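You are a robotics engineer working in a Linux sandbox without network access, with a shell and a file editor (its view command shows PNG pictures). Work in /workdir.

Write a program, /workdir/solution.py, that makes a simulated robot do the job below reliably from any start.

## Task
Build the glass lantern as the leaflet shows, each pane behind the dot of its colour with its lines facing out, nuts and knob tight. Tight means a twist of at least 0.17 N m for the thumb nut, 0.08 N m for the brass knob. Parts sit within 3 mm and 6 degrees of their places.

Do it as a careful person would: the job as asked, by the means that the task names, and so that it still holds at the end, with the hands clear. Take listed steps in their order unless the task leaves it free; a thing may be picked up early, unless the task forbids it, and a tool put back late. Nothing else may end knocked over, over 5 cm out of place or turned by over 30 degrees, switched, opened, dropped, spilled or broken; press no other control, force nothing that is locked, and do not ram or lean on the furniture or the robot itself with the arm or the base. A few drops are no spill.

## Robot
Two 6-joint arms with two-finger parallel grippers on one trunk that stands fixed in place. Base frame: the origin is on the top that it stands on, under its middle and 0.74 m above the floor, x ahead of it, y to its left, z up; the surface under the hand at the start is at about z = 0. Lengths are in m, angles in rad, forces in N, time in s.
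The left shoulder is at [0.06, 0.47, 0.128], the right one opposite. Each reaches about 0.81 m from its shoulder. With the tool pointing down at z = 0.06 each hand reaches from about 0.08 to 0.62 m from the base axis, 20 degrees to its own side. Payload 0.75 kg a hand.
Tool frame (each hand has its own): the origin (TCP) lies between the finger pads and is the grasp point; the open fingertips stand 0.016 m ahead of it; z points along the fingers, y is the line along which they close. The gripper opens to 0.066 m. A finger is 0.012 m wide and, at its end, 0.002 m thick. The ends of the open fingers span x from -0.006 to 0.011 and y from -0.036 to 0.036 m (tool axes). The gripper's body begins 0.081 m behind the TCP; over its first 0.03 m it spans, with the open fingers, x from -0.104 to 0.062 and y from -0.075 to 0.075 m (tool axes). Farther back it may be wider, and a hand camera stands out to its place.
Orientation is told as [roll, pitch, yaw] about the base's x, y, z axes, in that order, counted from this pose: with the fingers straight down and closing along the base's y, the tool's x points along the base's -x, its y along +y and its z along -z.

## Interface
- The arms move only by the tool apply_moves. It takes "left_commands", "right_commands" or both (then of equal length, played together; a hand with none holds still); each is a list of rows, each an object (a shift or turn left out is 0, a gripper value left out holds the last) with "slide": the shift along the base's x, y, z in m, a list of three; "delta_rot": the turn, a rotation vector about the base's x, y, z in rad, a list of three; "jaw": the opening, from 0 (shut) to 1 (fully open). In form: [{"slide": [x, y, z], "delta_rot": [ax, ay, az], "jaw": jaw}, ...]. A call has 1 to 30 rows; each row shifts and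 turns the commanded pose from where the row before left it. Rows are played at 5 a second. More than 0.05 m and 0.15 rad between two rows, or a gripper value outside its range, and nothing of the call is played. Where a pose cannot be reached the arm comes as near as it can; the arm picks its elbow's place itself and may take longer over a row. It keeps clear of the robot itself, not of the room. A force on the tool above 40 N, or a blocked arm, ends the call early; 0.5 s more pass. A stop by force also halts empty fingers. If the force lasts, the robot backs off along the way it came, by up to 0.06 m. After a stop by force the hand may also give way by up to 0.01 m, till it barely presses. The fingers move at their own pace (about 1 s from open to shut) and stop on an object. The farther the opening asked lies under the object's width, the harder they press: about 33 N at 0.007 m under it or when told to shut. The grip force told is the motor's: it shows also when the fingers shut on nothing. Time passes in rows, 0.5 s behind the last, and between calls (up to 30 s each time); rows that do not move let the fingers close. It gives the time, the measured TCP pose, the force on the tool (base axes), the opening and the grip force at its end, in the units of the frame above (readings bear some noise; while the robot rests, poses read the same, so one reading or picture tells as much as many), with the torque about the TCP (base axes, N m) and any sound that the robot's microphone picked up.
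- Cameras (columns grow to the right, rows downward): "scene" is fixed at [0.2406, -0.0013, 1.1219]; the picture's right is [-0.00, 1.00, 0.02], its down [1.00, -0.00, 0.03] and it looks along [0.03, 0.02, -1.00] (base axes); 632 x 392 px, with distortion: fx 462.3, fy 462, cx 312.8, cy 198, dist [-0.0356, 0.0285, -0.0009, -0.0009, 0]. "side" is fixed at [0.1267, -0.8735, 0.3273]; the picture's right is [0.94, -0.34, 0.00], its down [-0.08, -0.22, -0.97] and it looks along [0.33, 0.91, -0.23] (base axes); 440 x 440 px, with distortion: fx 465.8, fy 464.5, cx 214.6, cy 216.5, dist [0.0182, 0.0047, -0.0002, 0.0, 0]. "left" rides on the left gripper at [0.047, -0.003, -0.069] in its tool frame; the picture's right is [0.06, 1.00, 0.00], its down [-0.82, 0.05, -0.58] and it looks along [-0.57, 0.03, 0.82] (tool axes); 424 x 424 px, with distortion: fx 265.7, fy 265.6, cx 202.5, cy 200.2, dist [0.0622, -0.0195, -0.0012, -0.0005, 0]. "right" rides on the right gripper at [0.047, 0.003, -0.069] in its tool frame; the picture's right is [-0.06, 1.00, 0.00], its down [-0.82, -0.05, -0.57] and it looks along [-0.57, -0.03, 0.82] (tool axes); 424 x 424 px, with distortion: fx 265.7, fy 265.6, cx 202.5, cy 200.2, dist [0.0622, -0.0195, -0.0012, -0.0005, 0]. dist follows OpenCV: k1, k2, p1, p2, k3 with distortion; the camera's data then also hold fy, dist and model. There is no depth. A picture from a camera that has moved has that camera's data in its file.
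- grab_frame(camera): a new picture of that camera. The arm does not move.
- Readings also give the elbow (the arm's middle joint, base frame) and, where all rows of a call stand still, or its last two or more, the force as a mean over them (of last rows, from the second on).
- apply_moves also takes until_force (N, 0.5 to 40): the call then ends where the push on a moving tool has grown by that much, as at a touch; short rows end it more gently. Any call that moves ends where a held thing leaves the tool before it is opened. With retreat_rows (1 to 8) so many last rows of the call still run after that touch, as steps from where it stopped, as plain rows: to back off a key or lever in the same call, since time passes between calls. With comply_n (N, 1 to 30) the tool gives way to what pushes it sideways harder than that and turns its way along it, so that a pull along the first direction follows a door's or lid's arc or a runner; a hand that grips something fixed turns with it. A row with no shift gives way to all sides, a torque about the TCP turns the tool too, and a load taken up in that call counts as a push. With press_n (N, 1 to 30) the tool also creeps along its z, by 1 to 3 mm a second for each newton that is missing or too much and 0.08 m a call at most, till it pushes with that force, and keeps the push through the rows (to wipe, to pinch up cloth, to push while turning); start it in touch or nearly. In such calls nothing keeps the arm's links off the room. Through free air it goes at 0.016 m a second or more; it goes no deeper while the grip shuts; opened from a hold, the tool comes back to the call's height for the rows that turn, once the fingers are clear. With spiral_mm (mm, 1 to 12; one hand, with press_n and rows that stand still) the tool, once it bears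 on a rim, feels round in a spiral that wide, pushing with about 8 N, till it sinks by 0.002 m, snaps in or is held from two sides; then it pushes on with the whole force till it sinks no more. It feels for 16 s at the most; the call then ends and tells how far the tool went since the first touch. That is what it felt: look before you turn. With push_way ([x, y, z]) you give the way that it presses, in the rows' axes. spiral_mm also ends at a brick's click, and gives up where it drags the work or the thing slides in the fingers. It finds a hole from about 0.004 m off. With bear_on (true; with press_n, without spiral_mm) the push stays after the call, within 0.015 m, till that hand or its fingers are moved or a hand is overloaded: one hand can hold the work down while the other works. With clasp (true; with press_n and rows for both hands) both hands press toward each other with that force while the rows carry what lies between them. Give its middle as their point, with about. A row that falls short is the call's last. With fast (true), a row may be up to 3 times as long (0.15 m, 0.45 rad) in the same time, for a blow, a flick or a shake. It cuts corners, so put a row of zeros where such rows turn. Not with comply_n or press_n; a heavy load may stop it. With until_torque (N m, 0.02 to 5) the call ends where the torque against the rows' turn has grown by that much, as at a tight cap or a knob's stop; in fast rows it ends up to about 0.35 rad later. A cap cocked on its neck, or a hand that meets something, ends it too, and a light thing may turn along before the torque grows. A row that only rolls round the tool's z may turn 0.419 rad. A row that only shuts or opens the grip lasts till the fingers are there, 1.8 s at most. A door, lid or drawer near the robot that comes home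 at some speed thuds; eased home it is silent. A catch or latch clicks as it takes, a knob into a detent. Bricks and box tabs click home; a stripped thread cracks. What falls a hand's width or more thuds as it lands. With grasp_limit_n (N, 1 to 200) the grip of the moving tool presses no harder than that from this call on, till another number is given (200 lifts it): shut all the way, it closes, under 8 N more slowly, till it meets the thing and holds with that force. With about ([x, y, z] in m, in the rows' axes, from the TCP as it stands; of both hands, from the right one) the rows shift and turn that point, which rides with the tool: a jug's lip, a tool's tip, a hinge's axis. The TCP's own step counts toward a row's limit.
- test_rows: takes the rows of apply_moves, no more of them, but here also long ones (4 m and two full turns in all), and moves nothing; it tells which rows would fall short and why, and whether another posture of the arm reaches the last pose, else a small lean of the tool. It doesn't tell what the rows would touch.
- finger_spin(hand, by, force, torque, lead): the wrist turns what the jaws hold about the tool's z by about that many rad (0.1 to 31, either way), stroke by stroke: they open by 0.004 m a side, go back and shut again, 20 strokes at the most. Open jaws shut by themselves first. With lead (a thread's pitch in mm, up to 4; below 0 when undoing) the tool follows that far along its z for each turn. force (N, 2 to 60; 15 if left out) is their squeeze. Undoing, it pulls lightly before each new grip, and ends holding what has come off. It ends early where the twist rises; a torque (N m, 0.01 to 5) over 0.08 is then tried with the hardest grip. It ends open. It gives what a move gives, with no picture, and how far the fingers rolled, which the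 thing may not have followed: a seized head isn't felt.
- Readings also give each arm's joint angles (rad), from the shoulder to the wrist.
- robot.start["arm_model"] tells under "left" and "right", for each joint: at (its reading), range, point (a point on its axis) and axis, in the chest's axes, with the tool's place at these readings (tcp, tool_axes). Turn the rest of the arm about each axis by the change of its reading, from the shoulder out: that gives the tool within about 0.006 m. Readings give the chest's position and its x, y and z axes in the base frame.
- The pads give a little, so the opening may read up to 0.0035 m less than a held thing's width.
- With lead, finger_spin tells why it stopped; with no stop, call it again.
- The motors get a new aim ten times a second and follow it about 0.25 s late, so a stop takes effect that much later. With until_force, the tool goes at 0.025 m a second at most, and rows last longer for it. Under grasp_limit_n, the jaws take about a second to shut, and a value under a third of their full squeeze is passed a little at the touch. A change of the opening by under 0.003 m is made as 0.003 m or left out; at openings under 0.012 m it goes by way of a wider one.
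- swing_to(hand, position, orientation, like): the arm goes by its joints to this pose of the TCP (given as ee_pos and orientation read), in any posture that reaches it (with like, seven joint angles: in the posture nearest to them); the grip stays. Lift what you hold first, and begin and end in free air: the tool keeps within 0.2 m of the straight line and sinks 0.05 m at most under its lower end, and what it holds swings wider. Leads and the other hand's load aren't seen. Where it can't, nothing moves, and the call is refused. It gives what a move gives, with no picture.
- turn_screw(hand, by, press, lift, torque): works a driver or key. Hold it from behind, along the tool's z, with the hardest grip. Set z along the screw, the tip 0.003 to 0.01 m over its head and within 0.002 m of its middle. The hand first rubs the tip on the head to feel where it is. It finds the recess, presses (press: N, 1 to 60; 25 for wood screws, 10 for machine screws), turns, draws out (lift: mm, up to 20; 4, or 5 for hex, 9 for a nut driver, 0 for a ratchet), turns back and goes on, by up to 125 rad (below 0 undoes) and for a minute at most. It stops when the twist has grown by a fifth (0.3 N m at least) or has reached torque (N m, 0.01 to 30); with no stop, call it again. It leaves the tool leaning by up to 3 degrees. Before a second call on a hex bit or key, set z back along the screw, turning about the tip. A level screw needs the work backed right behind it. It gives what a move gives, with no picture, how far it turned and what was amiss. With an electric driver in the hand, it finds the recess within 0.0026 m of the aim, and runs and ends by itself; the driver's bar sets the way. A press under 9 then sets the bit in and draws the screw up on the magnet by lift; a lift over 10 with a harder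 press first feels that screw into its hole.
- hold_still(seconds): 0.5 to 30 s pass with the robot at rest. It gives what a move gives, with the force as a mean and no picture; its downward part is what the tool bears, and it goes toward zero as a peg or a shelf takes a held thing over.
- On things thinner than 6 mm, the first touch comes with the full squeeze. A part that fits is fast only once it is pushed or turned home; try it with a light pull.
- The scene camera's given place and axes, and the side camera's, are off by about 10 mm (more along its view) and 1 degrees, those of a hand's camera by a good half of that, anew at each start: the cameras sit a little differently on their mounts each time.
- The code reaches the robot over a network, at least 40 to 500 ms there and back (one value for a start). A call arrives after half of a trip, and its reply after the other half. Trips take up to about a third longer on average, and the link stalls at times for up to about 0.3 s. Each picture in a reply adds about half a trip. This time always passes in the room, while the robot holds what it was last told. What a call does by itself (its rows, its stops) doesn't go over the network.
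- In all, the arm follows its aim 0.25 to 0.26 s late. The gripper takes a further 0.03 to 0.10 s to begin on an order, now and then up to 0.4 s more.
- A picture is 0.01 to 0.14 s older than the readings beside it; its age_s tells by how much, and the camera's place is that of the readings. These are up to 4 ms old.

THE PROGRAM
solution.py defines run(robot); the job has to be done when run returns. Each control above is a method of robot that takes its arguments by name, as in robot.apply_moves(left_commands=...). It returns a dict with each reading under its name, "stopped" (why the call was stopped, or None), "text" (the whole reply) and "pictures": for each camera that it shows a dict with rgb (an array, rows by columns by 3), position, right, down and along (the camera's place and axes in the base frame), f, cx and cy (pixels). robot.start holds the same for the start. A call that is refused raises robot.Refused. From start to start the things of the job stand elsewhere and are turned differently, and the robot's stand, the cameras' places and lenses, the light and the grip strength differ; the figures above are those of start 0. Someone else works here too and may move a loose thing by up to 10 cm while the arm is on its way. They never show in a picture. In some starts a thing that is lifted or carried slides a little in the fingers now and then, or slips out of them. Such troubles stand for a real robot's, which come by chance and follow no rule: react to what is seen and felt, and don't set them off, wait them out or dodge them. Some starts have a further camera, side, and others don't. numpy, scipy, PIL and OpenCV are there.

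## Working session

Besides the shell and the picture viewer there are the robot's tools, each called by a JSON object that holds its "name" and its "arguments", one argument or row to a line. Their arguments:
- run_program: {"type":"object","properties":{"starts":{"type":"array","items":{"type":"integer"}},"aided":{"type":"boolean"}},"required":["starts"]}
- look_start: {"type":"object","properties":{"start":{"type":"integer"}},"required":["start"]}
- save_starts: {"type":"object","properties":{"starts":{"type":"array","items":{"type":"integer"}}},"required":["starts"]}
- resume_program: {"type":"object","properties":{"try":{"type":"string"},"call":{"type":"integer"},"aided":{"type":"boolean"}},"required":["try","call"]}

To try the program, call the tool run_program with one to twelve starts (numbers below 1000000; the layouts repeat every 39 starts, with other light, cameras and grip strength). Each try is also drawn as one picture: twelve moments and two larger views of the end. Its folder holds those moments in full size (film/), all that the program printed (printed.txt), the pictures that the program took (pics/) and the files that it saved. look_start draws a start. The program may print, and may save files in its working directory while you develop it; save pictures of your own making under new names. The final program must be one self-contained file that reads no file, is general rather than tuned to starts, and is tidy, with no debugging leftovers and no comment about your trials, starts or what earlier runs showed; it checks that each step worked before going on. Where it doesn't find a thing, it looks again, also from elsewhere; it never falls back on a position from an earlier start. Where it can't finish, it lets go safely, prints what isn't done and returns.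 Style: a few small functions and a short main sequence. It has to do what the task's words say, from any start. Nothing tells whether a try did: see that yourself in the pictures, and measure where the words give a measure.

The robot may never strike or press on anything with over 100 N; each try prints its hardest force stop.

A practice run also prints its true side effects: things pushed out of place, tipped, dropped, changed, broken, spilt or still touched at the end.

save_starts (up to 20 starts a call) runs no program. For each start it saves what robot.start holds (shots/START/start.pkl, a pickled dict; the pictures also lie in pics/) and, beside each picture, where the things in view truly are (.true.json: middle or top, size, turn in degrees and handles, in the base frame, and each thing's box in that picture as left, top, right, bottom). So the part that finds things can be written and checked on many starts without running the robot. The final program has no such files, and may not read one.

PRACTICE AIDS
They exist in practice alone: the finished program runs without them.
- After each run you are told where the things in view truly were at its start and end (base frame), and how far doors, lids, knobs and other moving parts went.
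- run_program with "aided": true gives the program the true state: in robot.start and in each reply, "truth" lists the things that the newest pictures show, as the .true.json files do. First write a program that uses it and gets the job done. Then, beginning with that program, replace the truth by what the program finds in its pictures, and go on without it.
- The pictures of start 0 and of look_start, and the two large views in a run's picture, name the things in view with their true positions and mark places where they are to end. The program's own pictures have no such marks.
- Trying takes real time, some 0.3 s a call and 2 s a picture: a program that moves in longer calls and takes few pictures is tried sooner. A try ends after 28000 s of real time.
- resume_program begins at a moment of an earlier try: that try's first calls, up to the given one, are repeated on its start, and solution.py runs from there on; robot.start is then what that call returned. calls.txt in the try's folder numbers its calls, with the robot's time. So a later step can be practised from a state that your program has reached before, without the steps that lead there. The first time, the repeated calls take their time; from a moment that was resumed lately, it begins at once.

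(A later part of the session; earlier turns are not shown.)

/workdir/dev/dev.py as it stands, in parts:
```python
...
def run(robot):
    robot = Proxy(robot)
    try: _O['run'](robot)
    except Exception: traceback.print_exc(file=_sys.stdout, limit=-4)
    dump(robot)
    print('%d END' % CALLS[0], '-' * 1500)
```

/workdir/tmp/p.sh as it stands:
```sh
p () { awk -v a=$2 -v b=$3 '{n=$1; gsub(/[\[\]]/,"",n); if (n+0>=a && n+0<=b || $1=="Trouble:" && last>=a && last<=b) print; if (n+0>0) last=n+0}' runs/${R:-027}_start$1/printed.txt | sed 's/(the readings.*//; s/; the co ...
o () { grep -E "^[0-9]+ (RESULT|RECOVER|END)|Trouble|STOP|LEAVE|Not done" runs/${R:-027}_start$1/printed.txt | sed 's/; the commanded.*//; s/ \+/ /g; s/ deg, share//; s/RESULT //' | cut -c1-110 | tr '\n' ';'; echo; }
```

{"name": "run_program", "arguments": {
  "starts": [220,221,222,223,224,225,226,227,228,229]
}}

```text
start 220: the program ran to its end; ended at 3410 s after 1895 calls; force stops 0; side effects: none; picture: runs/040_start220/film.png
truly, at the start (base frame, m): slate lantern base middle [0.39, 0.049, 0.072], turned 93.0 degrees; grooved post middle [0.248, 0.349, 0.067], turned -21.0 degrees; grooved post middle [0.225, 0.288, 0.067], turned -21.0 degrees; grooved post middle [0.201, 0.228, 0.067], turned -21.0 degrees; grooved post middle [0.304, 0.328, 0.067], turned -21.0 degrees; grooved post middle [0.281, 0.267, 0.067], turned -21.0 degrees; grooved post middle [0.257, 0.206, 0.067], turned -21.0 degrees; red pane middle [0.319, -0.305, 0.062], turned 159.0 degrees; orange pane middle [0.362, -0.193, 0.062], turned 159.0 degrees; yellow pane middle [0.29, -0.38, 0.062], turned 159.0 degrees; green pane middle [0.348, -0.231, 0.062], turned 159.0 degrees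; blue pane middle [0.305, -0.343, 0.062], turned 159.0 degrees; purple pane middle [0.333, -0.268, 0.062], turned 159.0 degrees; glass candle cup middle [0.104, -0.271, 0.016], turned -53.0 degrees; votive candle middle [0.241, 0.0, 0.025], turned 1.0 degrees; top ring middle [0.511, 0.399, 0.02], turned -104.0 degrees
truly, at the end (base frame, m): slate lantern base middle [0.232, -0.044, 0.072], turned 90.0 degrees; grooved post middle [0.231, 0.028, 0.073], turned 91.0 degrees; grooved post middle [0.231, -0.116, 0.073], turned -94.0 degrees; grooved post middle [0.17, -0.081, 0.073], turned -148.0 degrees; grooved post middle [0.294, -0.008, 0.073], turned 29.0 degrees; grooved post middle [0.169, -0.009, 0.073], turned 151.0 degrees; grooved post middle [0.294, -0.08, 0.073], turned -28.0 degrees; red pane middle [0.293, -0.044, 0.075], turned 91.0 degrees; orange pane middle [0.262, 0.011, 0.075], turned 151.0 degrees; yellow pane middle [0.2, 0.009, 0.075], turned -149.0 degrees; green pane middle [0.17, -0.045, 0.075], turned -90.0 degrees; blue pane middle [0.201, -0.098, 0.075], turned -30.0 degrees; purple pane middle [0.263, -0.098, 0.075], turned 30.0 degrees; glass candle cup middle [0.232, -0.044, 0.036], turned -98.0 degrees; votive candle middle [0.231, -0.044, 0.05], turned -13.0 degrees; top ring middle [0.231, -0.044, 0.13], turned -150.0 degrees
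 | cam -0.1 0.2 0.0
  1804 grip knob opening 0.0240 off 1.2 0.6 0.3 h 1.3
  1830 TIGHT False push 11 did 5.00/5.11 moved -1.6 1.1 -1.6 w 23.8 M 5 5 5 6 6 6 8 6 5 3 9 8 5 5 7 7 7 5 5 8 8 7 6 3 7
  1838 M close_in 0.83/164 L 0.89/445 off 0.1 0.0 0.7 0.0 tilt 0.0 0.0 | part -0.5 -0.1 0.0 | base -0.2 -0.4 -0.1 0.0 | cam -0.1 -0.0 -0.1
  1839 grip knob opening 0.0235 off 0.5 -0.2 2.4 h 0.7
  1866 TIGHT False push 11 did 5.19/5.22 moved -0.4 -0.7 -0.8 w 23.5 M 6 5 1 5 6 4 10 1 6 6 3 4 3 5 5 5 5 6 7 0 4 5 0 6 6 4
  1873 M close_in 0.77/148 L 0.89/454 off -0.2 0.0 -0.2 0.0 tilt 0.0 -0.0 | part 0.2 -0.1 -0.3 | base 0.1 0.1 -0.1 0.0 | cam 0.2 0.1 -0.2
  1874 grip knob opening 0.0238 off 0.4 -0.2 1.2 h -0.2
  1884 TIGHT True push 11 did 1.58/5.13 moved -0.5 -1.2 0.1 w 23.8 M 4 5 5 4 7 4 19 19 29
  1889 M leave 0.89/161 L 0.86/500 off -0.0 -0.5 -0.7 0.0 tilt 0.0 -0.0 | part -0.4 -0.2 -1.0 | base -0.1 -0.0 -0.3 0.1 | cam 0.0 -0.0 -0.3
1889 RESULT knob [-0.  -0.5 -0.7] 0.0 deg, share 0.89
1895 END ---------------------------------------------------------------------------------------------------------------------------------------------------------------------------------------------------------------------------------------------------------------------------------------------------------------------------------------------------------------------------------------------------------------------------------------------------------------------------------------------------------------------------------------------------------------------------------------------------------------------------------------------------------------------------------------------------------------------------------------------------------------------------------------------------------------------------------------------------------------------------------------------------------------------------------------------------------------------------------------------------------------------------------------------------------------------------------------------------------------------------------------------------------------------------------------------------------------------------------------------------------------------------------------------------------------------------------------------------------------------------------------------------------------------------------------------------------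---------------------------------------------------------------------------------------------------

start 221: the program ran to its end; ended at 3188 s after 1881 calls; force stops 0; side effects: none; picture: runs/040_start221/film.png
truly, at the start (base frame, m): slate lantern base middle [0.233, 0.038, 0.072], turned 178.0 degrees; grooved post middle [0.203, 0.338, 0.067], turned 14.0 degrees; grooved post middle [0.219, 0.275, 0.067], turned 14.0 degrees; grooved post middle [0.235, 0.212, 0.067], turned 14.0 degrees; grooved post middle [0.261, 0.353, 0.067], turned 14.0 degrees; grooved post middle [0.277, 0.29, 0.067], turned 14.0 degrees; grooved post middle [0.294, 0.227, 0.067], turned 14.0 degrees; red pane middle [0.251, -0.318, 0.062], turned 177.0 degrees; orange pane middle [0.257, -0.198, 0.062], turned 177.0 degrees; yellow pane middle [0.248, -0.398, 0.062], turned 177.0 degrees; green pane middle [0.255, -0.238, 0.062], turned 177.0 degrees; blue pane middle [0.25, -0.358, 0.062], turned 177.0 degrees; purple pane middle [0.253, -0.278, 0.062], turned 177.0 degrees; glass candle cup middle [0.461, -0.377, 0.016], turned -141.0 degrees; votive candle middle [0.156, -0.113, 0.025], turned 75.0 degrees; top ring middle [0.508, 0.359, 0.02], turned -97.0 degrees
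truly, at the end (base frame, m): slate lantern base middle [0.198, -0.024, 0.072], turned -177.0 degrees; grooved post middle [0.27, -0.021, 0.073], turned 3.0 degrees; grooved post middle [0.165, -0.088, 0.073], turned -116.0 degrees; grooved post middle [0.159, 0.036, 0.073], turned 124.0 degrees; grooved post middle [0.23, 0.04, 0.073], turned 62.0 degrees; grooved post middle [0.238, -0.084, 0.073], turned -57.0 degrees; grooved post middle [0.126, -0.028, 0.073], turned -175.0 degrees; red pane middle [0.194, 0.038, 0.075], turned -176.0 degrees; orange pane middle [0.142, 0.003, 0.075], turned -118.0 degrees; yellow pane middle [0.146, -0.058, 0.075], turned -58.0 degrees; green pane middle [0.202, -0.086, 0.075], turned 3.0 degrees; blue pane middle [0.253, -0.053, 0.075], turned 63.0 degrees; purple pane middle [0.25, 0.008, 0.075], turned 124.0 degrees; glass candle cup middle [0.197, -0.024, 0.036], turned -154.0 degrees; votive candle middle [0.197, -0.025, 0.05], turned 55.0 degrees; top ring middle [0.197, -0.025, 0.13], turned -117.0 degrees
0.0 0.4 -0.2
  1787 grip knob opening 0.0239 off 0.3 0.4 1.5 h 1.1
  1814 TIGHT False push 11 did 5.21/5.21 moved -0.1 -0.5 -1.3 w 23.6 M 5 4 7 3 6 5 5 4 5 3 3 3 5 3 2 -1 1 4 4 2 6 7 5 4 5 6
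  1822 M close_in 0.81/166 L 0.90/391 off -0.2 0.1 0.3 0.0 tilt 0.0 0.0 | part 0.4 -0.7 -0.3 | base 0.0 -0.1 -0.3 -0.1 | cam 0.2 -0.1 -0.2
  1823 grip knob opening 0.0236 off 0.1 -0.7 -0.1 h 0.3
  1849 TIGHT False push 11 did 5.01/5.10 moved -0.6 -0.3 -1.1 w 23.6 M 5 5 6 1 5 4 7 4 4 4 2 2 7 6 3 2 4 4 4 4 3 3 8 6 5
  1856 M close_in 0.85/168 L 0.90/394 off -0.2 0.0 -0.4 0.0 tilt -0.0 0.0 | part -0.2 1.2 -0.3 | base -0.0 -0.0 0.1 0.1 | cam 0.1 0.1 0.1
  1857 grip knob opening 0.0239 off -0.8 -0.3 1.2 h -0.4
  1869 TIGHT True push 11 did 1.79/5.20 moved 0.2 0.4 -6.6 w 21.7 M 5 3 5 1 0 5 16 17 16 23 16
  1874 M leave 0.89/159 L 0.87/442 off -0.3 -0.2 -0.7 0.0 tilt 0.0 -0.0 | part -0.4 0.4 -0.8 | base -0.4 0.8 -0.1 -0.2 | cam -0.3 0.7 -0.2
1874 RESULT knob [-0.3 -0.2 -0.7] 0.0 deg, share 0.89
1881 END ------------------------------------------------------------------------------------------------------------------------------------------------------------------------------------------------------------------------------------------------------------------------------------------------------------------------------------------------------------------------------------------------------------------------------------------------------------------------------------------------------------------------------------------------------------------------------------------------------------------------------------------------------------------------------------------------------------------------------------------------------------------------------------------------------------------------------------------------------------------------------------------------------------------------------------------------------------------------------------------------------------------------------------------------------------------------------------------------------------------------------------------------------------------------------------------------------------------------------------------------------------------------------------------------------------------------------------------------------------------------------------------------------------------------------------------------------------------------------------------------------------------------------------------------------------

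start 222: the program ran to its end; ended at 3453 s after 1819 calls; force stops 0; side effects: none; picture: runs/040_start222/film.png
truly, at the start (base frame, m): slate lantern base middle [0.281, 0.059, 0.072], turned -51.0 degrees; grooved post middle [0.245, 0.397, 0.067], turned -4.0 degrees; grooved post middle [0.24, 0.333, 0.067], turned -4.0 degrees; grooved post middle [0.235, 0.268, 0.067], turned -4.0 degrees; grooved post middle [0.305, 0.393, 0.067], turned -4.0 degrees; grooved post middle [0.3, 0.328, 0.067], turned -4.0 degrees; grooved post middle [0.295, 0.263, 0.067], turned -4.0 degrees; red pane middle [0.19, -0.241, 0.062], turned -179.0 degrees; orange pane middle [0.188, -0.121, 0.062], turned -179.0 degrees; yellow pane middle [0.192, -0.321, 0.062], turned -179.0 degrees; green pane middle [0.189, -0.161, 0.062], turned -179.0 degrees; blue pane middle [0.191, -0.281, 0.062], turned -179.0 degrees; purple pane middle [0.189, -0.201, 0.062], turned -179.0 degrees; glass candle cup middle [0.519, -0.245, 0.016], turned 67.0 degrees; votive candle middle [0.327, -0.184, 0.025], turned 123.0 degrees; top ring middle [0.46, 0.448, 0.02], turned -86.0 degrees
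truly, at the end (base frame, m): slate lantern base middle [0.185, 0.017, 0.072], turned -22.0 degrees; grooved post middle [0.175, 0.088, 0.073], turned 98.0 degrees; grooved post middle [0.128, -0.027, 0.073], turned -142.0 degrees; grooved post middle [0.195, -0.054, 0.073], turned -83.0 degrees; grooved post middle [0.241, 0.062, 0.073], turned 38.0 degrees; grooved post middle [0.118, 0.044, 0.073], turned 157.0 degrees; grooved post middle [0.251, -0.01, 0.073], turned -21.0 degrees; red pane middle [0.16, -0.039, 0.075], turned -22.0 degrees; orange pane middle [0.224, -0.033, 0.075], turned 38.0 degrees; yellow pane middle [0.245, 0.027, 0.075], turned 98.0 degrees; green pane middle [0.208, 0.075, 0.075], turned 158.0 degrees; blue pane middle [0.146, 0.065, 0.075], turned -143.0 degrees; purple pane middle [0.122, 0.009, 0.075], turned -82.0 degrees; votive candle middle [0.184, 0.016, 0.05], turned 162.0 degrees; top ring middle [0.184, 0.017, 0.13], turned -142.0 degrees; copper cowl middle [0.184, 0.016, 0.149], turned -56.0 degrees
 6 2 8 7 4 7 7 1 7 6 5 5 4 1 6 4 4 8 2 3 8 5 3 5
  1757 M close_in 0.83/166 L 0.91/408 off 0.1 -0.2 0.4 0.0 tilt 0.0 -0.0 | part 0.2 -0.1 0.2 | base 0.4 0.5 0.4 0.1 | cam 0.2 0.7 0.3
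  1761 M close_in 0.84/166 L 0.92/410 off 0.3 -0.0 0.4 0.0 tilt 0.0 -0.0 | part -0.3 -0.3 -0.4 | base 0.0 -0.2 -0.3 -0.0 | cam 0.1 -0.1 -0.3
  1762 grip knob opening 0.0237 off 0.3 0.7 -1.2 h 0.4
  1789 TIGHT False push 11 did 5.20/5.22 moved -1.0 -0.1 -1.5 w 23.7 M 1 2 5 8 7 4 4 5 8 6 7 6 6 11 10 7 6 9 9 7 7 5 8 5 3 6
  1796 M close_in 0.80/166 L 0.90/409 off 0.2 -0.0 -0.2 0.0 tilt 0.0 -0.0 | part -0.3 -0.5 0.2 | base -0.6 -0.9 0.4 -0.0 | cam -0.3 -0.6 0.3
  1797 grip knob opening 0.0237 off -0.2 -0.2 -0.5 h -0.2
  1808 TIGHT True push 11 did 1.58/5.13 moved 0.1 -0.9 -0.7 w 23.7 M 5 7 1 5 6 14 15 19 19 29
  1813 M leave 0.81/155 L 0.84/463 off -0.1 -0.6 -0.9 0.0 tilt 0.0 -0.0 | part -0.3 -0.7 -1.5 | base 0.6 -0.0 -0.6 -0.1 | cam 0.6 0.0 -0.7
1813 RESULT knob [-0.1 -0.6 -0.9] 0.0 deg, share 0.81
1819 END ------------------------------------------------------------------------------------------------------------------------------------------------------------------------------------------------------------------------------------------------------------------------------------------------------------------------------------------------------------------------------------------------------------------------------------------------------------------------------------------------------------------------------------------------------------------------------------------------------------------------------------------------------------------------------------------------------------------------------------------------------------------------------------------------------------------------------------------------------------------------------------------------------------------------------------------------------------------------------------------------------------------------------------------------------------------------------------------------------------------------------------------------------------------------------------------------------------------------------------------------------------------------------------------------------------------------------------------------------------------------------------------------------------------------------------------------------------------------------------------------------------------------------------------------------------

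start 223: the program ran to its end; ended at 3565 s after 1768 calls; force stops 0; side effects: none; picture: runs/040_start223/film.png
truly, at the start (base frame, m): slate lantern base middle [0.371, -0.05, 0.072], turned 176.0 degrees; grooved post middle [0.26, 0.289, 0.067], turned -2.0 degrees; grooved post middle [0.258, 0.224, 0.067], turned -2.0 degrees; grooved post middle [0.256, 0.159, 0.067], turned -2.0 degrees; grooved post middle [0.32, 0.287, 0.067], turned -2.0 degrees; grooved post middle [0.318, 0.222, 0.067], turned -2.0 degrees; grooved post middle [0.316, 0.157, 0.067], turned -2.0 degrees; red pane middle [0.4, -0.33, 0.062], turned -171.0 degrees; orange pane middle [0.381, -0.211, 0.062], turned -171.0 degrees; yellow pane middle [0.412, -0.409, 0.062], turned -171.0 degrees; green pane middle [0.387, -0.251, 0.062], turned -171.0 degrees; blue pane middle [0.406, -0.369, 0.062], turned -171.0 degrees; purple pane middle [0.393, -0.29, 0.062], turned -171.0 degrees; glass candle cup middle [0.211, -0.115, 0.016], turned 117.0 degrees; votive candle middle [0.509, -0.229, 0.025], turned 50.0 degrees; top ring middle [0.562, 0.3, 0.02], turned -65.0 degrees
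truly, at the end (base frame, m): slate lantern base middle [0.221, -0.036, 0.072], turned 167.0 degrees; grooved post middle [0.292, -0.051, 0.073], turned -12.0 degrees; grooved post middle [0.173, -0.089, 0.073], turned -132.0 degrees; grooved post middle [0.2, 0.033, 0.073], turned 108.0 degrees; grooved post middle [0.27, 0.018, 0.073], turned 47.0 degrees; grooved post middle [0.243, -0.104, 0.073], turned -73.0 degrees; grooved post middle [0.151, -0.02, 0.073], turned 168.0 degrees; red pane middle [0.235, 0.025, 0.075], turned 168.0 degrees; orange pane middle [0.176, 0.006, 0.075], turned -132.0 degrees; yellow pane middle [0.162, -0.054, 0.075], turned -73.0 degrees; green pane middle [0.209, -0.097, 0.075], turned -13.0 degrees; blue pane middle [0.268, -0.077, 0.075], turned 47.0 degrees; purple pane middle [0.281, -0.017, 0.075], turned 108.0 degrees; glass candle cup middle [0.221, -0.035, 0.036], turned 48.0 degrees; votive candle middle [0.221, -0.036, 0.05], turned 84.0 degrees; top ring middle [0.221, -0.035, 0.13], turned -73.0 degrees
23.6 M 2 3 5 7 7 6 3 5 5 5 6 3 4 3 3 7 7 7 4 5 5 7 6 8 3 5
  1705 M close_in 0.81/166 L 0.90/461 off -0.1 0.2 0.5 0.0 tilt 0.0 -0.0 | part 0.2 -0.2 0.1 | base -0.1 -0.0 0.1 0.1 | cam 0.0 0.2 0.1
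  1708 M close_in 0.75/161 L 0.89/463 off 0.3 0.1 0.6 0.0 tilt 0.0 0.0 | part -0.4 -0.3 0.3 | base -0.1 -0.1 0.2 0.0 | cam -0.0 -0.2 0.2
  1709 grip knob opening 0.0239 off -0.5 -0.8 0.3 h 0.6
  1736 TIGHT False push 9 did 5.19/5.16 moved 0.4 -2.1 -3.5 w 23.6 M 6 9 5 3 5 3 7 3 4 6 3 1 4 5 9 5 8 6 3 5 7 5 5 3 4 1
  1745 M close_in 0.68/148 L 0.89/464 off -0.1 0.2 -0.3 0.0 tilt 0.0 -0.0 | part -0.5 -0.1 -0.5 | base -0.1 0.1 -0.2 -0.0 | cam 0.1 0.2 -0.1
  1746 grip knob opening 0.0239 off 0.0 0.2 -1.1 h -0.3
  1757 TIGHT True push 9 did 1.68/5.08 moved -0.5 -0.7 -1.1 w 23.9 M 5 8 4 8 4 9 16 17 21 25
  1762 M leave 0.89/163 L 0.89/530 off -0.1 -0.3 -0.6 0.0 tilt 0.0 -0.0 | part -0.2 -0.1 -0.6 | base 0.0 0.3 0.1 -0.2 | cam 0.1 0.3 -0.0
1762 RESULT knob [-0.1 -0.3 -0.6] 0.0 deg, share 0.89
1768 END ------------------------------------------------------------------------------------------------------------------------------------------------------------------------------------------------------------------------------------------------------------------------------------------------------------------------------------------------------------------------------------------------------------------------------------------------------------------------------------------------------------------------------------------------------------------------------------------------------------------------------------------------------------------------------------------------------------------------------------------------------------------------------------------------------------------------------------------------------------------------------------------------------------------------------------------------------------------------------------------------------------------------------------------------------------------------------------------------------------------------------------------------------------------------------------------------------------------------------------------------------------------------------------------------------------------------------------------------------------------------------------------------------------------------------------------------------------------------------------------------------------------------------------------------------------

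start 224: the program ran to its end; ended at 3447 s after 1688 calls; force stops 0; side effects: none; picture: runs/040_start224/film.png
truly, at the start (base frame, m): slate lantern base middle [0.351, -0.017, 0.072], turned -99.0 degrees; grooved post middle [0.298, 0.365, 0.067], turned 1.0 degrees; grooved post middle [0.3, 0.3, 0.067], turned 1.0 degrees; grooved post middle [0.301, 0.235, 0.067], turned 1.0 degrees; grooved post middle [0.358, 0.366, 0.067], turned 1.0 degrees; grooved post middle [0.36, 0.301, 0.067], turned 1.0 degrees; grooved post middle [0.361, 0.236, 0.067], turned 1.0 degrees; red pane middle [0.232, -0.303, 0.062], turned 172.0 degrees; orange pane middle [0.249, -0.184, 0.062], turned 172.0 degrees; yellow pane middle [0.221, -0.382, 0.062], turned 172.0 degrees; green pane middle [0.243, -0.224, 0.062], turned 172.0 degrees; blue pane middle [0.227, -0.343, 0.062], turned 172.0 degrees; purple pane middle [0.238, -0.263, 0.062], turned 172.0 degrees; glass candle cup middle [0.108, 0.025, 0.016], turned -94.0 degrees; votive candle middle [0.472, -0.415, 0.025], turned 73.0 degrees; top ring middle [0.54, 0.366, 0.02], turned -93.0 degrees
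truly, at the end (base frame, m): slate lantern base middle [0.232, -0.051, 0.072], turned -112.0 degrees; grooved post middle [0.275, -0.108, 0.073], turned -53.0 degrees; grooved post middle [0.204, -0.118, 0.073], turned -112.0 degrees; grooved post middle [0.258, 0.016, 0.073], turned 67.0 degrees; grooved post middle [0.303, -0.041, 0.073], turned 8.0 degrees; grooved post middle [0.16, -0.061, 0.073], turned -172.0 degrees; grooved post middle [0.187, 0.005, 0.073], turned 130.0 degrees; red pane middle [0.174, -0.028, 0.075], turned -112.0 degrees; orange pane middle [0.182, -0.088, 0.075], turned -52.0 degrees; yellow pane middle [0.239, -0.113, 0.075], turned 8.0 degrees; green pane middle [0.289, -0.073, 0.075], turned 67.0 degrees; blue pane middle [0.28, -0.012, 0.075], turned 128.0 degrees; purple pane middle [0.222, 0.011, 0.075], turned -172.0 degrees; glass candle cup middle [0.232, -0.05, 0.036], turned -178.0 degrees; top ring middle [0.232, -0.051, 0.13], turned -112.0 degrees; copper cowl middle [0.232, -0.052, 0.149], turned -48.0 degrees
 0.8 0.2 | base 0.0 -0.0 0.1 -0.0 | cam 0.1 0.0 0.1
  1627 M close_in 0.74/147 L 0.89/512 off -0.4 -0.5 1.1 0.0 tilt 0.0 0.0 | part 0.3 0.4 -0.1 | base 0.1 -0.2 -0.1 -0.0 | cam 0.1 -0.2 -0.1
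  1628 grip knob opening 0.0238 off 1.2 -0.3 -1.0 h 1.1
  1654 TIGHT False push 11 did 5.00/5.10 moved -2.3 0.8 -1.6 w 23.8 M 1 10 1 6 8 5 5 8 3 9 4 0 7 1 1 4 2 7 2 5 12 8 2 3 6
  1660 M close_in 0.71/154 L 0.90/498 off -0.5 -0.6 0.2 0.0 tilt 0.0 0.0 | part -0.1 0.8 -0.3 | base -0.2 0.2 -0.1 -0.0 | cam -0.3 0.3 -0.1
  1664 M close_in 0.76/158 L 0.91/501 off -0.5 -0.5 0.1 0.0 tilt 0.0 0.0 | part 0.5 0.5 0.3 | base 0.2 -0.1 0.4 0.0 | cam 0.1 -0.2 0.4
  1665 grip knob opening 0.0237 off -1.1 0.9 0.3 h 0.1
  1677 TIGHT True push 11 did 1.89/5.22 moved 0.6 -0.5 -1.1 w 23.8 M 0 -1 2 5 5 4 4 17 19 18 13
  1682 M leave 0.76/158 L 0.88/503 off 0.0 -0.4 -0.7 0.0 tilt 0.0 -0.0 | part -0.0 -1.4 -1.4 | base -1.3 -0.6 -0.7 -0.0 | cam -0.9 -0.3 -0.8
1682 RESULT knob [ 0.  -0.4 -0.7] 0.0 deg, share 0.76
1688 END ------------------------------------------------------------------------------------------------------------------------------------------------------------------------------------------------------------------------------------------------------------------------------------------------------------------------------------------------------------------------------------------------------------------------------------------------------------------------------------------------------------------------------------------------------------------------------------------------------------------------------------------------------------------------------------------------------------------------------------------------------------------------------------------------------------------------------------------------------------------------------------------------------------------------------------------------------------------------------------------------------------------------------------------------------------------------------------------------------------------------------------------------------------------------------------------------------------------------------------------------------------------------------------------------------------------------------------------------------------------------------------------------------------------------------------------------------------------------------------------------------------------------------------------------------------

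start 225: the program ran to its end; ended at 3714 s after 1994 calls; force stops 0; side effects: none; picture: runs/040_start225/film.png
truly, at the start (base frame, m): slate lantern base middle [0.354, 0.016, 0.072], turned 77.0 degrees; grooved post middle [0.254, 0.336, 0.067], turned -20.0 degrees; grooved post middle [0.232, 0.275, 0.067], turned -20.0 degrees; grooved post middle [0.209, 0.214, 0.067], turned -20.0 degrees; grooved post middle [0.31, 0.315, 0.067], turned -20.0 degrees; grooved post middle [0.288, 0.254, 0.067], turned -20.0 degrees; grooved post middle [0.265, 0.193, 0.067], turned -20.0 degrees; red pane middle [0.254, -0.325, 0.062], turned 175.0 degrees; orange pane middle [0.264, -0.205, 0.062], turned 175.0 degrees; yellow pane middle [0.247, -0.404, 0.062], turned 175.0 degrees; green pane middle [0.261, -0.245, 0.062], turned 175.0 degrees; blue pane middle [0.25, -0.365, 0.062], turned 175.0 degrees; purple pane middle [0.257, -0.285, 0.062], turned 175.0 degrees; glass candle cup middle [0.174, -0.086, 0.016], turned 47.0 degrees; votive candle middle [0.531, -0.379, 0.025], turned 142.0 degrees; top ring middle [0.524, 0.362, 0.02], turned -112.0 degrees
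truly, at the end (base frame, m): slate lantern base middle [0.228, -0.035, 0.072], turned 89.0 degrees; grooved post middle [0.29, 0.0, 0.073], turned 30.0 degrees; grooved post middle [0.289, -0.072, 0.073], turned -31.0 degrees; grooved post middle [0.165, -0.07, 0.073], turned -151.0 degrees; grooved post middle [0.228, 0.036, 0.073], turned 89.0 degrees; grooved post middle [0.166, 0.002, 0.073], turned 149.0 degrees; grooved post middle [0.227, -0.107, 0.073], turned -91.0 degrees; red pane middle [0.29, -0.037, 0.075], turned 89.0 degrees; orange pane middle [0.259, 0.018, 0.075], turned 149.0 degrees; yellow pane middle [0.198, 0.019, 0.075], turned -151.0 degrees; green pane middle [0.166, -0.033, 0.075], turned -91.0 degrees; blue pane middle [0.197, -0.088, 0.075], turned -31.0 degrees; purple pane middle [0.258, -0.089, 0.075], turned 30.0 degrees; glass candle cup middle [0.228, -0.036, 0.036], turned 9.0 degrees; votive candle middle [0.228, -0.035, 0.05], turned -159.0 degrees; top ring middle [0.227, -0.035, 0.13], turned 149.0 degrees
1916 LANTERN -0.3 -0.2 0.2 0.0 0.0 -0.0 2s
1916 STOCK {'knob': -1} 11s
1916 ---- knob
Trouble: no knob was found
1916 RECOVER
  1988 LANTERN 0.3 0.3 -0.4 -0.0 -0.0 -0.0 1s
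1988 STOCK complete 11s knobL(736,-199,7)
1988 ---- knob
  1988 plan none knob
  1988 plan none knob
  1988 plan none knob
  1988 plan none knob
  1988 plan none knob
  1988 plan none knob
  1988 plan none knob
  1988 plan none knob
  1988 plan none knob
  1988 plan none knob
  1988 plan none knob
  1988 plan none knob
  1988 plan none knob
  1988 plan none knob
  1988 plan none knob
  1988 plan none knob
  1988 plan none knob
  1988 plan none knob
  1988 plan none knob
  1988 plan none knob
  1988 plan none knob
  1988 plan none knob
  1988 plan none knob
  1988 plan none knob
  1988 plan none knob
  1988 plan none knob
  1988 plan none knob
  1988 plan none knob
  1988 plan none knob
  1988 plan none knob
  1988 plan none knob
  1988 plan none knob
Trouble: there is no way to move the knob
Not done: knob
1994 END ------------------------------------------------------------------------------------------------------------------------------------------------------------------------------------------------------------------------------------------------------------------------------------------------------------------------------------------------------------------------------------------------------------------------------------------------------------------------------------------------------------------------------------------------------------------------------------------------------------------------------------------------------------------------------------------------------------------------------------------------------------------------------------------------------------------------------------------------------------------------------------------------------------------------------------------------------------------------------------------------------------------------------------------------------------------------------------------------------------------------------------------------------------------------------------------------------------------------------------------------------------------------------------------------------------------------------------------------------------------------------------------------------------------------------------------------------------------------------------------------------------------------------------------------------------

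start 226: the program ran to its end; ended at 3136 s after 1856 calls; force stops 0; side effects: none; picture: runs/040_start226/film.png
truly, at the start (base frame, m): slate lantern base middle [0.221, -0.011, 0.072], turned 7.0 degrees; grooved post middle [0.299, 0.358, 0.067], turned -27.0 degrees; grooved post middle [0.27, 0.299, 0.067], turned -27.0 degrees; grooved post middle [0.241, 0.241, 0.067], turned -27.0 degrees; grooved post middle [0.353, 0.331, 0.067], turned -27.0 degrees; grooved post middle [0.324, 0.273, 0.067], turned -27.0 degrees; grooved post middle [0.295, 0.214, 0.067], turned -27.0 degrees; red pane middle [0.244, -0.309, 0.062], turned 164.0 degrees; orange pane middle [0.277, -0.194, 0.062], turned 164.0 degrees; yellow pane middle [0.221, -0.386, 0.062], turned 164.0 degrees; green pane middle [0.266, -0.232, 0.062], turned 164.0 degrees; blue pane middle [0.233, -0.348, 0.062], turned 164.0 degrees; purple pane middle [0.255, -0.271, 0.062], turned 164.0 degrees; glass candle cup middle [0.468, -0.137, 0.016], turned 120.0 degrees; votive candle middle [0.389, -0.186, 0.025], turned 21.0 degrees; top ring middle [0.575, 0.363, 0.02], turned -63.0 degrees
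truly, at the end (base frame, m): slate lantern base middle [0.215, -0.034, 0.072], turned 5.0 degrees; grooved post middle [0.173, 0.025, 0.073], turned 126.0 degrees; grooved post middle [0.256, -0.093, 0.073], turned -55.0 degrees; grooved post middle [0.184, -0.099, 0.073], turned -116.0 degrees; grooved post middle [0.245, 0.031, 0.073], turned 63.0 degrees; grooved post middle [0.142, -0.04, 0.073], turned -175.0 degrees; grooved post middle [0.286, -0.028, 0.073], turned 5.0 degrees; red pane middle [0.22, -0.096, 0.075], turned 5.0 degrees; orange pane middle [0.271, -0.06, 0.075], turned 65.0 degrees; yellow pane middle [0.266, 0.001, 0.075], turned 125.0 degrees; green pane middle [0.208, 0.029, 0.075], turned -174.0 degrees; blue pane middle [0.158, -0.009, 0.075], turned -115.0 degrees; purple pane middle [0.162, -0.069, 0.075], turned -55.0 degrees; glass candle cup middle [0.214, -0.034, 0.036], turned 141.0 degrees; votive candle middle [0.214, -0.034, 0.05], turned 41.0 degrees; top ring middle [0.214, -0.034, 0.13], turned -115.0 degrees
.4 0.2 0.5 | base -0.3 -0.1 -0.2 0.0 | cam -0.5 -0.0 0.2
  1793 grip knob opening 0.0239 off -0.5 0.2 0.9 h 1.3
  1820 TIGHT False push 9 did 5.20/5.23 moved -0.3 -0.5 -1.6 w 23.9 M 4 2 4 5 5 1 5 7 7 6 -2 6 0 5 3 3 6 7 7 3 7 6 3 3 5 9
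  1827 M close_in 0.70/166 L 0.83/471 off -0.6 0.0 0.3 0.0 tilt 0.0 -0.0 | part 0.4 -0.2 -0.2 | base 0.0 -0.5 -0.2 -0.1 | cam 0.1 -0.1 0.1
  1830 M close_in 0.70/167 L 0.82/471 off -0.7 0.0 0.1 0.0 tilt 0.0 0.0 | part 0.4 0.1 -0.0 | base -0.2 -0.1 0.1 0.0 | cam -0.2 -0.1 -0.0
  1833 M close_in 0.73/167 L 0.79/478 off -0.1 -0.2 -0.4 0.0 tilt 0.0 -0.0 | part 0.1 0.3 -0.4 | base -0.0 0.2 0.1 0.1 | cam -0.3 0.2 0.0
  1834 grip knob opening 0.0239 off -0.3 0.5 -0.5 h -0.4
  1845 TIGHT True push 9 did 1.78/5.14 moved 1.1 -0.3 -1.6 w 23.9 M 6 2 5 0 3 6 12 17 20 25
  1850 M leave 0.80/153 L 0.81/498 off 0.1 -0.1 -0.7 0.0 tilt 0.0 -0.0 | part 1.2 -0.5 -1.2 | base 0.3 -0.1 -0.4 -0.2 | cam 0.7 0.2 -0.3
1850 RESULT knob [ 0.1 -0.1 -0.7] 0.0 deg, share 0.80
1856 END ------------------------------------------------------------------------------------------------------------------------------------------------------------------------------------------------------------------------------------------------------------------------------------------------------------------------------------------------------------------------------------------------------------------------------------------------------------------------------------------------------------------------------------------------------------------------------------------------------------------------------------------------------------------------------------------------------------------------------------------------------------------------------------------------------------------------------------------------------------------------------------------------------------------------------------------------------------------------------------------------------------------------------------------------------------------------------------------------------------------------------------------------------------------------------------------------------------------------------------------------------------------------------------------------------------------------------------------------------------------------------------------------------------------------------------------------------------------------------------------------------------------------------------------------------------

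start 227: the program ran to its end; ended at 3695 s after 1914 calls; force stops 0; side effects: none; picture: runs/040_start227/film.png
truly, at the start (base frame, m): slate lantern base middle [0.176, 0.024, 0.072], turned 8.0 degrees; grooved post middle [0.253, 0.371, 0.067], turned -5.0 degrees; grooved post middle [0.248, 0.306, 0.067], turned -5.0 degrees; grooved post middle [0.242, 0.241, 0.067], turned -5.0 degrees; grooved post middle [0.313, 0.366, 0.067], turned -5.0 degrees; grooved post middle [0.307, 0.301, 0.067], turned -5.0 degrees; grooved post middle [0.302, 0.236, 0.067], turned -5.0 degrees; red pane middle [0.265, -0.27, 0.062], turned 178.0 degrees; orange pane middle [0.269, -0.15, 0.062], turned 178.0 degrees; yellow pane middle [0.261, -0.35, 0.062], turned 178.0 degrees; green pane middle [0.268, -0.19, 0.062], turned 178.0 degrees; blue pane middle [0.263, -0.31, 0.062], turned 178.0 degrees; purple pane middle [0.266, -0.23, 0.062], turned 178.0 degrees; glass candle cup middle [0.513, -0.252, 0.016], turned -3.0 degrees; votive candle middle [0.371, -0.313, 0.025], turned 81.0 degrees; top ring middle [0.512, 0.396, 0.02], turned -83.0 degrees
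truly, at the end (base frame, m): slate lantern base middle [0.199, -0.019, 0.072], turned -3.0 degrees; grooved post middle [0.166, 0.045, 0.073], turned 119.0 degrees; grooved post middle [0.271, -0.023, 0.073], turned -5.0 degrees; grooved post middle [0.127, -0.016, 0.073], turned 177.0 degrees; grooved post middle [0.239, 0.042, 0.073], turned 54.0 degrees; grooved post middle [0.232, -0.083, 0.073], turned -63.0 degrees; grooved post middle [0.16, -0.08, 0.073], turned -123.0 degrees; red pane middle [0.197, -0.081, 0.075], turned -2.0 degrees; orange pane middle [0.251, -0.053, 0.075], turned 58.0 degrees; yellow pane middle [0.254, 0.009, 0.075], turned 117.0 degrees; green pane middle [0.203, 0.044, 0.075], turned 178.0 degrees; blue pane middle [0.147, 0.014, 0.075], turned -123.0 degrees; purple pane middle [0.144, -0.049, 0.075], turned -62.0 degrees; glass candle cup middle [0.2, -0.018, 0.036], turned 20.0 degrees; votive candle middle [0.2, -0.018, 0.05], turned 137.0 degrees; top ring middle [0.199, -0.019, 0.13], turned -123.0 degrees
0.2 | base -0.2 -0.1 -0.0 0.1 | cam -0.2 -0.1 -0.1
  1846 grip knob opening 0.0238 off -1.1 1.2 -0.1 h 0.9
  1873 TIGHT False push 11 did 5.19/5.26 moved -0.3 -0.6 -2.2 w 23.8 M 8 6 4 7 3 2 7 4 5 4 3 3 1 4 5 4 7 9 4 5 9 4 0 1 5 4
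  1884 M close_in 0.77/161 L 0.84/405 off 0.0 0.2 -0.1 0.0 tilt -0.0 0.0 | part -0.3 -1.4 -0.2 | base -0.3 -1.1 0.1 0.2 | cam 0.0 0.0 0.0
  1887 M close_in 0.72/161 L 0.85/398 off -0.2 -0.1 -0.1 0.0 tilt -0.0 0.0 | part 0.4 -0.0 -0.1 | base 0.1 -0.1 0.0 0.1 | cam 0.1 -0.2 -0.1
  1890 M close_in 0.73/161 L 0.84/402 off -0.2 -0.2 -0.1 0.0 tilt -0.0 0.0 | part -0.0 0.2 -0.3 | base -0.3 0.1 -0.2 0.0 | cam -0.3 0.1 -0.2
  1891 grip knob opening 0.0238 off -0.9 0.5 0.0 h -0.1
  1903 TIGHT True push 11 did 1.88/5.18 moved 0.4 0.2 -0.5 w 23.8 M 8 4 5 6 4 9 7 16 17 15 28
  1908 M leave 0.77/153 L 0.82/449 off 0.0 -0.4 -0.9 0.0 tilt 0.0 -0.0 | part 0.8 -1.1 -1.0 | base 1.4 -0.0 -0.2 -1.0 | cam 1.4 0.3 -0.4
1908 RESULT knob [ 0.  -0.4 -0.9] 0.0 deg, share 0.77
1914 END ------------------------------------------------------------------------------------------------------------------------------------------------------------------------------------------------------------------------------------------------------------------------------------------------------------------------------------------------------------------------------------------------------------------------------------------------------------------------------------------------------------------------------------------------------------------------------------------------------------------------------------------------------------------------------------------------------------------------------------------------------------------------------------------------------------------------------------------------------------------------------------------------------------------------------------------------------------------------------------------------------------------------------------------------------------------------------------------------------------------------------------------------------------------------------------------------------------------------------------------------------------------------------------------------------------------------------------------------------------------------------------------------------------------------------------------------------------------------------------------------------------------------------------------------------------

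start 228: the program ran to its end; ended at 3326 s after 1642 calls; force stops 0; side effects: none; picture: runs/040_start228/film.png
truly, at the start (base frame, m): slate lantern base middle [0.334, -0.063, 0.072], turned -16.0 degrees; grooved post middle [0.275, 0.307, 0.067], turned -31.0 degrees; grooved post middle [0.241, 0.252, 0.067], turned -31.0 degrees; grooved post middle [0.207, 0.196, 0.067], turned -31.0 degrees; grooved post middle [0.326, 0.276, 0.067], turned -31.0 degrees; grooved post middle [0.292, 0.221, 0.067], turned -31.0 degrees; grooved post middle [0.258, 0.165, 0.067], turned -31.0 degrees; red pane middle [0.238, -0.368, 0.062], turned 160.0 degrees; orange pane middle [0.28, -0.256, 0.062], turned 160.0 degrees; yellow pane middle [0.212, -0.441, 0.062], turned 160.0 degrees; green pane middle [0.266, -0.293, 0.062], turned 160.0 degrees; blue pane middle [0.225, -0.406, 0.062], turned 160.0 degrees; purple pane middle [0.252, -0.331, 0.062], turned 160.0 degrees; glass candle cup middle [0.127, -0.034, 0.016], turned -93.0 degrees; votive candle middle [0.436, -0.29, 0.025], turned -20.0 degrees; top ring middle [0.532, 0.3, 0.02], turned -73.0 degrees
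truly, at the end (base frame, m): slate lantern base middle [0.22, -0.04, 0.072], turned -12.0 degrees; grooved post middle [0.198, 0.029, 0.073], turned 106.0 degrees; grooved post middle [0.29, -0.055, 0.073], turned -14.0 degrees; grooved post middle [0.172, -0.093, 0.073], turned -132.0 degrees; grooved post middle [0.268, 0.013, 0.073], turned 49.0 degrees; grooved post middle [0.149, -0.024, 0.073], turned 169.0 degrees; grooved post middle [0.241, -0.108, 0.073], turned -73.0 degrees; red pane middle [0.207, -0.1, 0.075], turned -12.0 degrees; orange pane middle [0.267, -0.081, 0.075], turned 48.0 degrees; yellow pane middle [0.28, -0.021, 0.075], turned 108.0 degrees; green pane middle [0.232, 0.021, 0.075], turned 168.0 degrees; blue pane middle [0.173, 0.002, 0.075], turned -132.0 degrees; purple pane middle [0.16, -0.058, 0.075], turned -73.0 degrees; glass candle cup middle [0.22, -0.04, 0.036], turned -149.0 degrees; votive candle middle [0.22, -0.04, 0.05], turned 27.0 degrees; top ring middle [0.219, -0.04, 0.13], turned -73.0 degrees
-1.3 w 23.8 M 1 5 5 7 6 6 7 5 2 9 4 5 4 6 3 6 5 -1 9 4 2 -1 7 4 7
  1582 M close_in 0.85/167 L 0.89/384 off -0.2 -0.0 1.1 0.0 tilt -0.0 0.0 | part 0.1 -0.4 0.2 | base 0.0 -0.3 -0.1 0.1 | cam 0.2 0.1 -0.0
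  1586 M close_in 0.82/164 L 0.90/375 off -0.7 -0.2 1.1 0.0 tilt -0.0 0.0 | part 0.3 0.1 0.1 | base -0.4 -0.4 0.1 0.0 | cam -0.2 -0.3 0.0
  1587 grip knob opening 0.0238 off -0.2 0.8 1.8 h 1.1
  1614 TIGHT False push 11 did 5.20/5.22 moved -0.8 -0.1 -1.8 w 23.8 M 3 7 2 7 3 4 4 5 6 7 5 7 6 8 5 6 4 8 1 5 5 5 6 4 4 3
  1623 M close_in 0.80/165 L 0.94/389 off -0.3 0.1 0.0 0.0 tilt 0.0 0.0 | part 0.3 -0.5 -0.2 | base -0.3 -0.7 -0.1 -0.0 | cam 0.3 0.3 -0.1
  1624 grip knob opening 0.0239 off 0.1 -0.3 -0.8 h 0.0
  1631 TIGHT True push 11 did 1.09/5.12 moved -0.3 -1.2 -0.7 w 23.8 M 6 6 11 12 21 26
  1636 M leave 0.90/164 L 0.88/449 off -0.2 -0.2 -0.2 0.0 tilt 0.0 -0.0 | part 0.1 0.2 -0.3 | base 0.4 0.5 -0.1 -0.1 | cam 0.2 0.3 0.0
1636 RESULT knob [-0.2 -0.2 -0.2] 0.0 deg, share 0.90
1642 END ------------------------------------------------------------------------------------------------------------------------------------------------------------------------------------------------------------------------------------------------------------------------------------------------------------------------------------------------------------------------------------------------------------------------------------------------------------------------------------------------------------------------------------------------------------------------------------------------------------------------------------------------------------------------------------------------------------------------------------------------------------------------------------------------------------------------------------------------------------------------------------------------------------------------------------------------------------------------------------------------------------------------------------------------------------------------------------------------------------------------------------------------------------------------------------------------------------------------------------------------------------------------------------------------------------------------------------------------------------------------------------------------------------------------------------------------------------------------------------------------------------------------------------------------------------

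start 229: the program ran to its end; ended at 3217 s after 1831 calls; force stops 0; side effects: none; picture: runs/040_start229/film.png
truly, at the start (base frame, m): slate lantern base middle [0.36, 0.026, 0.072], turned -80.0 degrees; grooved post middle [0.299, 0.404, 0.067], turned -6.0 degrees; grooved post middle [0.292, 0.339, 0.067], turned -6.0 degrees; grooved post middle [0.286, 0.275, 0.067], turned -6.0 degrees; grooved post middle [0.359, 0.398, 0.067], turned -6.0 degrees; grooved post middle [0.352, 0.333, 0.067], turned -6.0 degrees; grooved post middle [0.345, 0.268, 0.067], turned -6.0 degrees; red pane middle [0.187, -0.249, 0.062], turned -178.0 degrees; orange pane middle [0.182, -0.129, 0.062], turned -178.0 degrees; yellow pane middle [0.191, -0.329, 0.062], turned -178.0 degrees; green pane middle [0.184, -0.169, 0.062], turned -178.0 degrees; blue pane middle [0.189, -0.289, 0.062], turned -178.0 degrees; purple pane middle [0.186, -0.209, 0.062], turned -178.0 degrees; glass candle cup middle [0.194, -0.008, 0.016], turned 39.0 degrees; votive candle middle [0.388, -0.325, 0.025], turned 91.0 degrees; top ring middle [0.517, 0.432, 0.02], turned -95.0 degrees
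truly, at the end (base frame, m): slate lantern base middle [0.24, -0.017, 0.072], turned -109.0 degrees; grooved post middle [0.262, 0.051, 0.073], turned 71.0 degrees; grooved post middle [0.287, -0.071, 0.073], turned -49.0 degrees; grooved post middle [0.217, -0.085, 0.073], turned -109.0 degrees; grooved post middle [0.192, 0.037, 0.073], turned 130.0 degrees; grooved post middle [0.31, -0.003, 0.073], turned 11.0 degrees; grooved post middle [0.169, -0.032, 0.073], turned -168.0 degrees; red pane middle [0.18, 0.002, 0.075], turned -108.0 degrees; orange pane middle [0.193, -0.058, 0.075], turned -48.0 degrees; yellow pane middle [0.251, -0.078, 0.075], turned 11.0 degrees; green pane middle [0.298, -0.037, 0.075], turned 72.0 degrees; blue pane middle [0.286, 0.025, 0.075], turned 131.0 degrees; purple pane middle [0.228, 0.044, 0.075], turned -168.0 degrees; glass candle cup middle [0.24, -0.018, 0.036], turned 30.0 degrees; votive candle middle [0.24, -0.018, 0.05], turned 130.0 degrees; top ring middle [0.239, -0.018, 0.13], turned -169.0 degrees
.7 -0.3 | base 0.2 0.4 -0.0 0.1 | cam -0.0 0.3 -0.2
  1761 grip knob opening 0.0238 off -1.0 -0.2 0.1 h 0.5
  1788 TIGHT False push 9 did 5.19/5.24 moved 0.1 -0.6 -1.4 w 23.8 M 6 6 9 5 9 3 5 11 7 1 3 5 5 3 5 5 6 7 4 7 3 6 4 6 8 6
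  1799 M close_in 0.63/146 L 0.82/477 off -0.3 -0.5 0.0 0.0 tilt 0.0 0.0 | part -0.8 -0.1 -0.1 | base -0.4 -0.7 -0.1 -0.0 | cam 0.1 -0.0 0.1
  1802 M close_in 0.65/160 L 0.81/484 off -0.3 -0.2 0.1 0.0 tilt 0.0 0.0 | part -0.2 0.4 0.2 | base 0.0 0.1 0.1 0.0 | cam -0.2 0.0 0.0
  1806 M close_in 0.59/148 L 0.83/472 off -0.4 -0.2 0.3 0.0 tilt 0.0 0.0 | part -0.3 0.3 0.1 | base -0.2 -0.2 -0.0 -0.1 | cam -0.0 -0.2 0.1
  1807 grip knob opening 0.0238 off 0.1 -0.1 1.3 h 0.3
  1820 TIGHT True push 9 did 1.88/5.15 moved 1.1 -1.4 -2.0 w 23.8 M 6 4 4 4 4 5 14 14 17 19 20 25
  1825 M leave 0.68/157 L 0.84/523 off -0.4 -0.6 -0.7 0.0 tilt 0.0 -0.0 | part 0.5 0.1 -0.8 | base -0.5 0.2 -0.1 0.1 | cam -0.2 0.3 -0.1
1825 RESULT knob [-0.4 -0.6 -0.7] 0.0 deg, share 0.68
1831 END ------------------------------------------------------------------------------------------------------------------------------------------------------------------------------------------------------------------------------------------------------------------------------------------------------------------------------------------------------------------------------------------------------------------------------------------------------------------------------------------------------------------------------------------------------------------------------------------------------------------------------------------------------------------------------------------------------------------------------------------------------------------------------------------------------------------------------------------------------------------------------------------------------------------------------------------------------------------------------------------------------------------------------------------------------------------------------------------------------------------------------------------------------------------------------------------------------------------------------------------------------------------------------------------------------------------------------------------------------------------------------------------------------------------------------------------------------------------------------------------------------------------------------------------------------------
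```

```bash
cd /workdir; sed -i "s/, '-' \* 1500)/)/" dev/dev.py; for s in 220 221 222 223 224 226 227 228 229; do echo -n "== $s: "; grep -E "^[0-9]+ (SETTLE)|Trouble|Not done" runs/040_start$s/printed.txt | sed 's/; the commanded.*//; s/ \+/ /g; s/Trouble: //' | cut -c1-110 | tr '\n' ';'; grep -c RESULT runs/040_start$s/printed.txt; done; grep -E "STOCK|Trouble|SHIFTED" runs/040_start225/printed.txt | cut -c1-170;  grep -n "\-\-\-\- knob" runs/040_start225/printed.txt | head -2
```

```text
== 220: stopped in row 7 (left hand): the held thing left the tool;20
== 221: stopped in row 5 (right hand): the held thing left the tool;20
== 222: stopped in row 7 (left hand): the held thing left the tool;20
== 223: stopped in row 8 (right hand): the held thing left the tool;20
== 224: the post is no longer as it was seen;20
== 226: the nut is no longer where it was seen;20
== 227: 280 SETTLE candle;stopped in row 7 (right hand): the held thing left the tool;stopped in row 8 (right hand): the held thing left the tool;the cap is no longer as it was seen;21
== 228: 20
== 229: the nut has slipped from the fingers;the knob is no longer as it was seen;20
103 STOCK complete 162s ring(528,357,14) cap(403,-367,0) candle(525,-383,0) cup(174,-86,0) nut(166,266,13) nut(185,315,13) nut(146,210,12) knob(463,-202,0)
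124 SHIFTED cup  [ 0.174 -0.086] [ 0.11 -0.19]
254 STOCK complete 121s ring(528,357,15) cap(404,-367,1) candle(525,-383,1) cup(109,-191,0) nut(145,210,13) nut(186,315,14) nut(166,267,14) knob(463,-202,0)
1030 SHIFTED nut  [0.166 0.267] [0.108 0.085]
1233 SHIFTED nut  [0.186 0.316] [0.111 0.081]
Trouble: the knob has tipped in the fingers
Trouble: the knob has tipped in the fingers
Trouble: the knob did not stay where it was set down
1700 STOCK {'knob': -1} 12s
Trouble: no knob was found
1772 STOCK {'knob': -1} 12s
Trouble: no knob was found
1844 STOCK complete 13s knobL(737,-202,6)
Trouble: there is no way to move the knob
1916 STOCK {'knob': -1} 11s
Trouble: no knob was found
1988 STOCK complete 11s knobL(736,-199,7)
Trouble: there is no way to move the knob
520:1453 ---- knob
592:1612 ---- knobgrep: warning: stray \ before -
grep: warning: stray \ before -
grep: warning: stray \ before -
```

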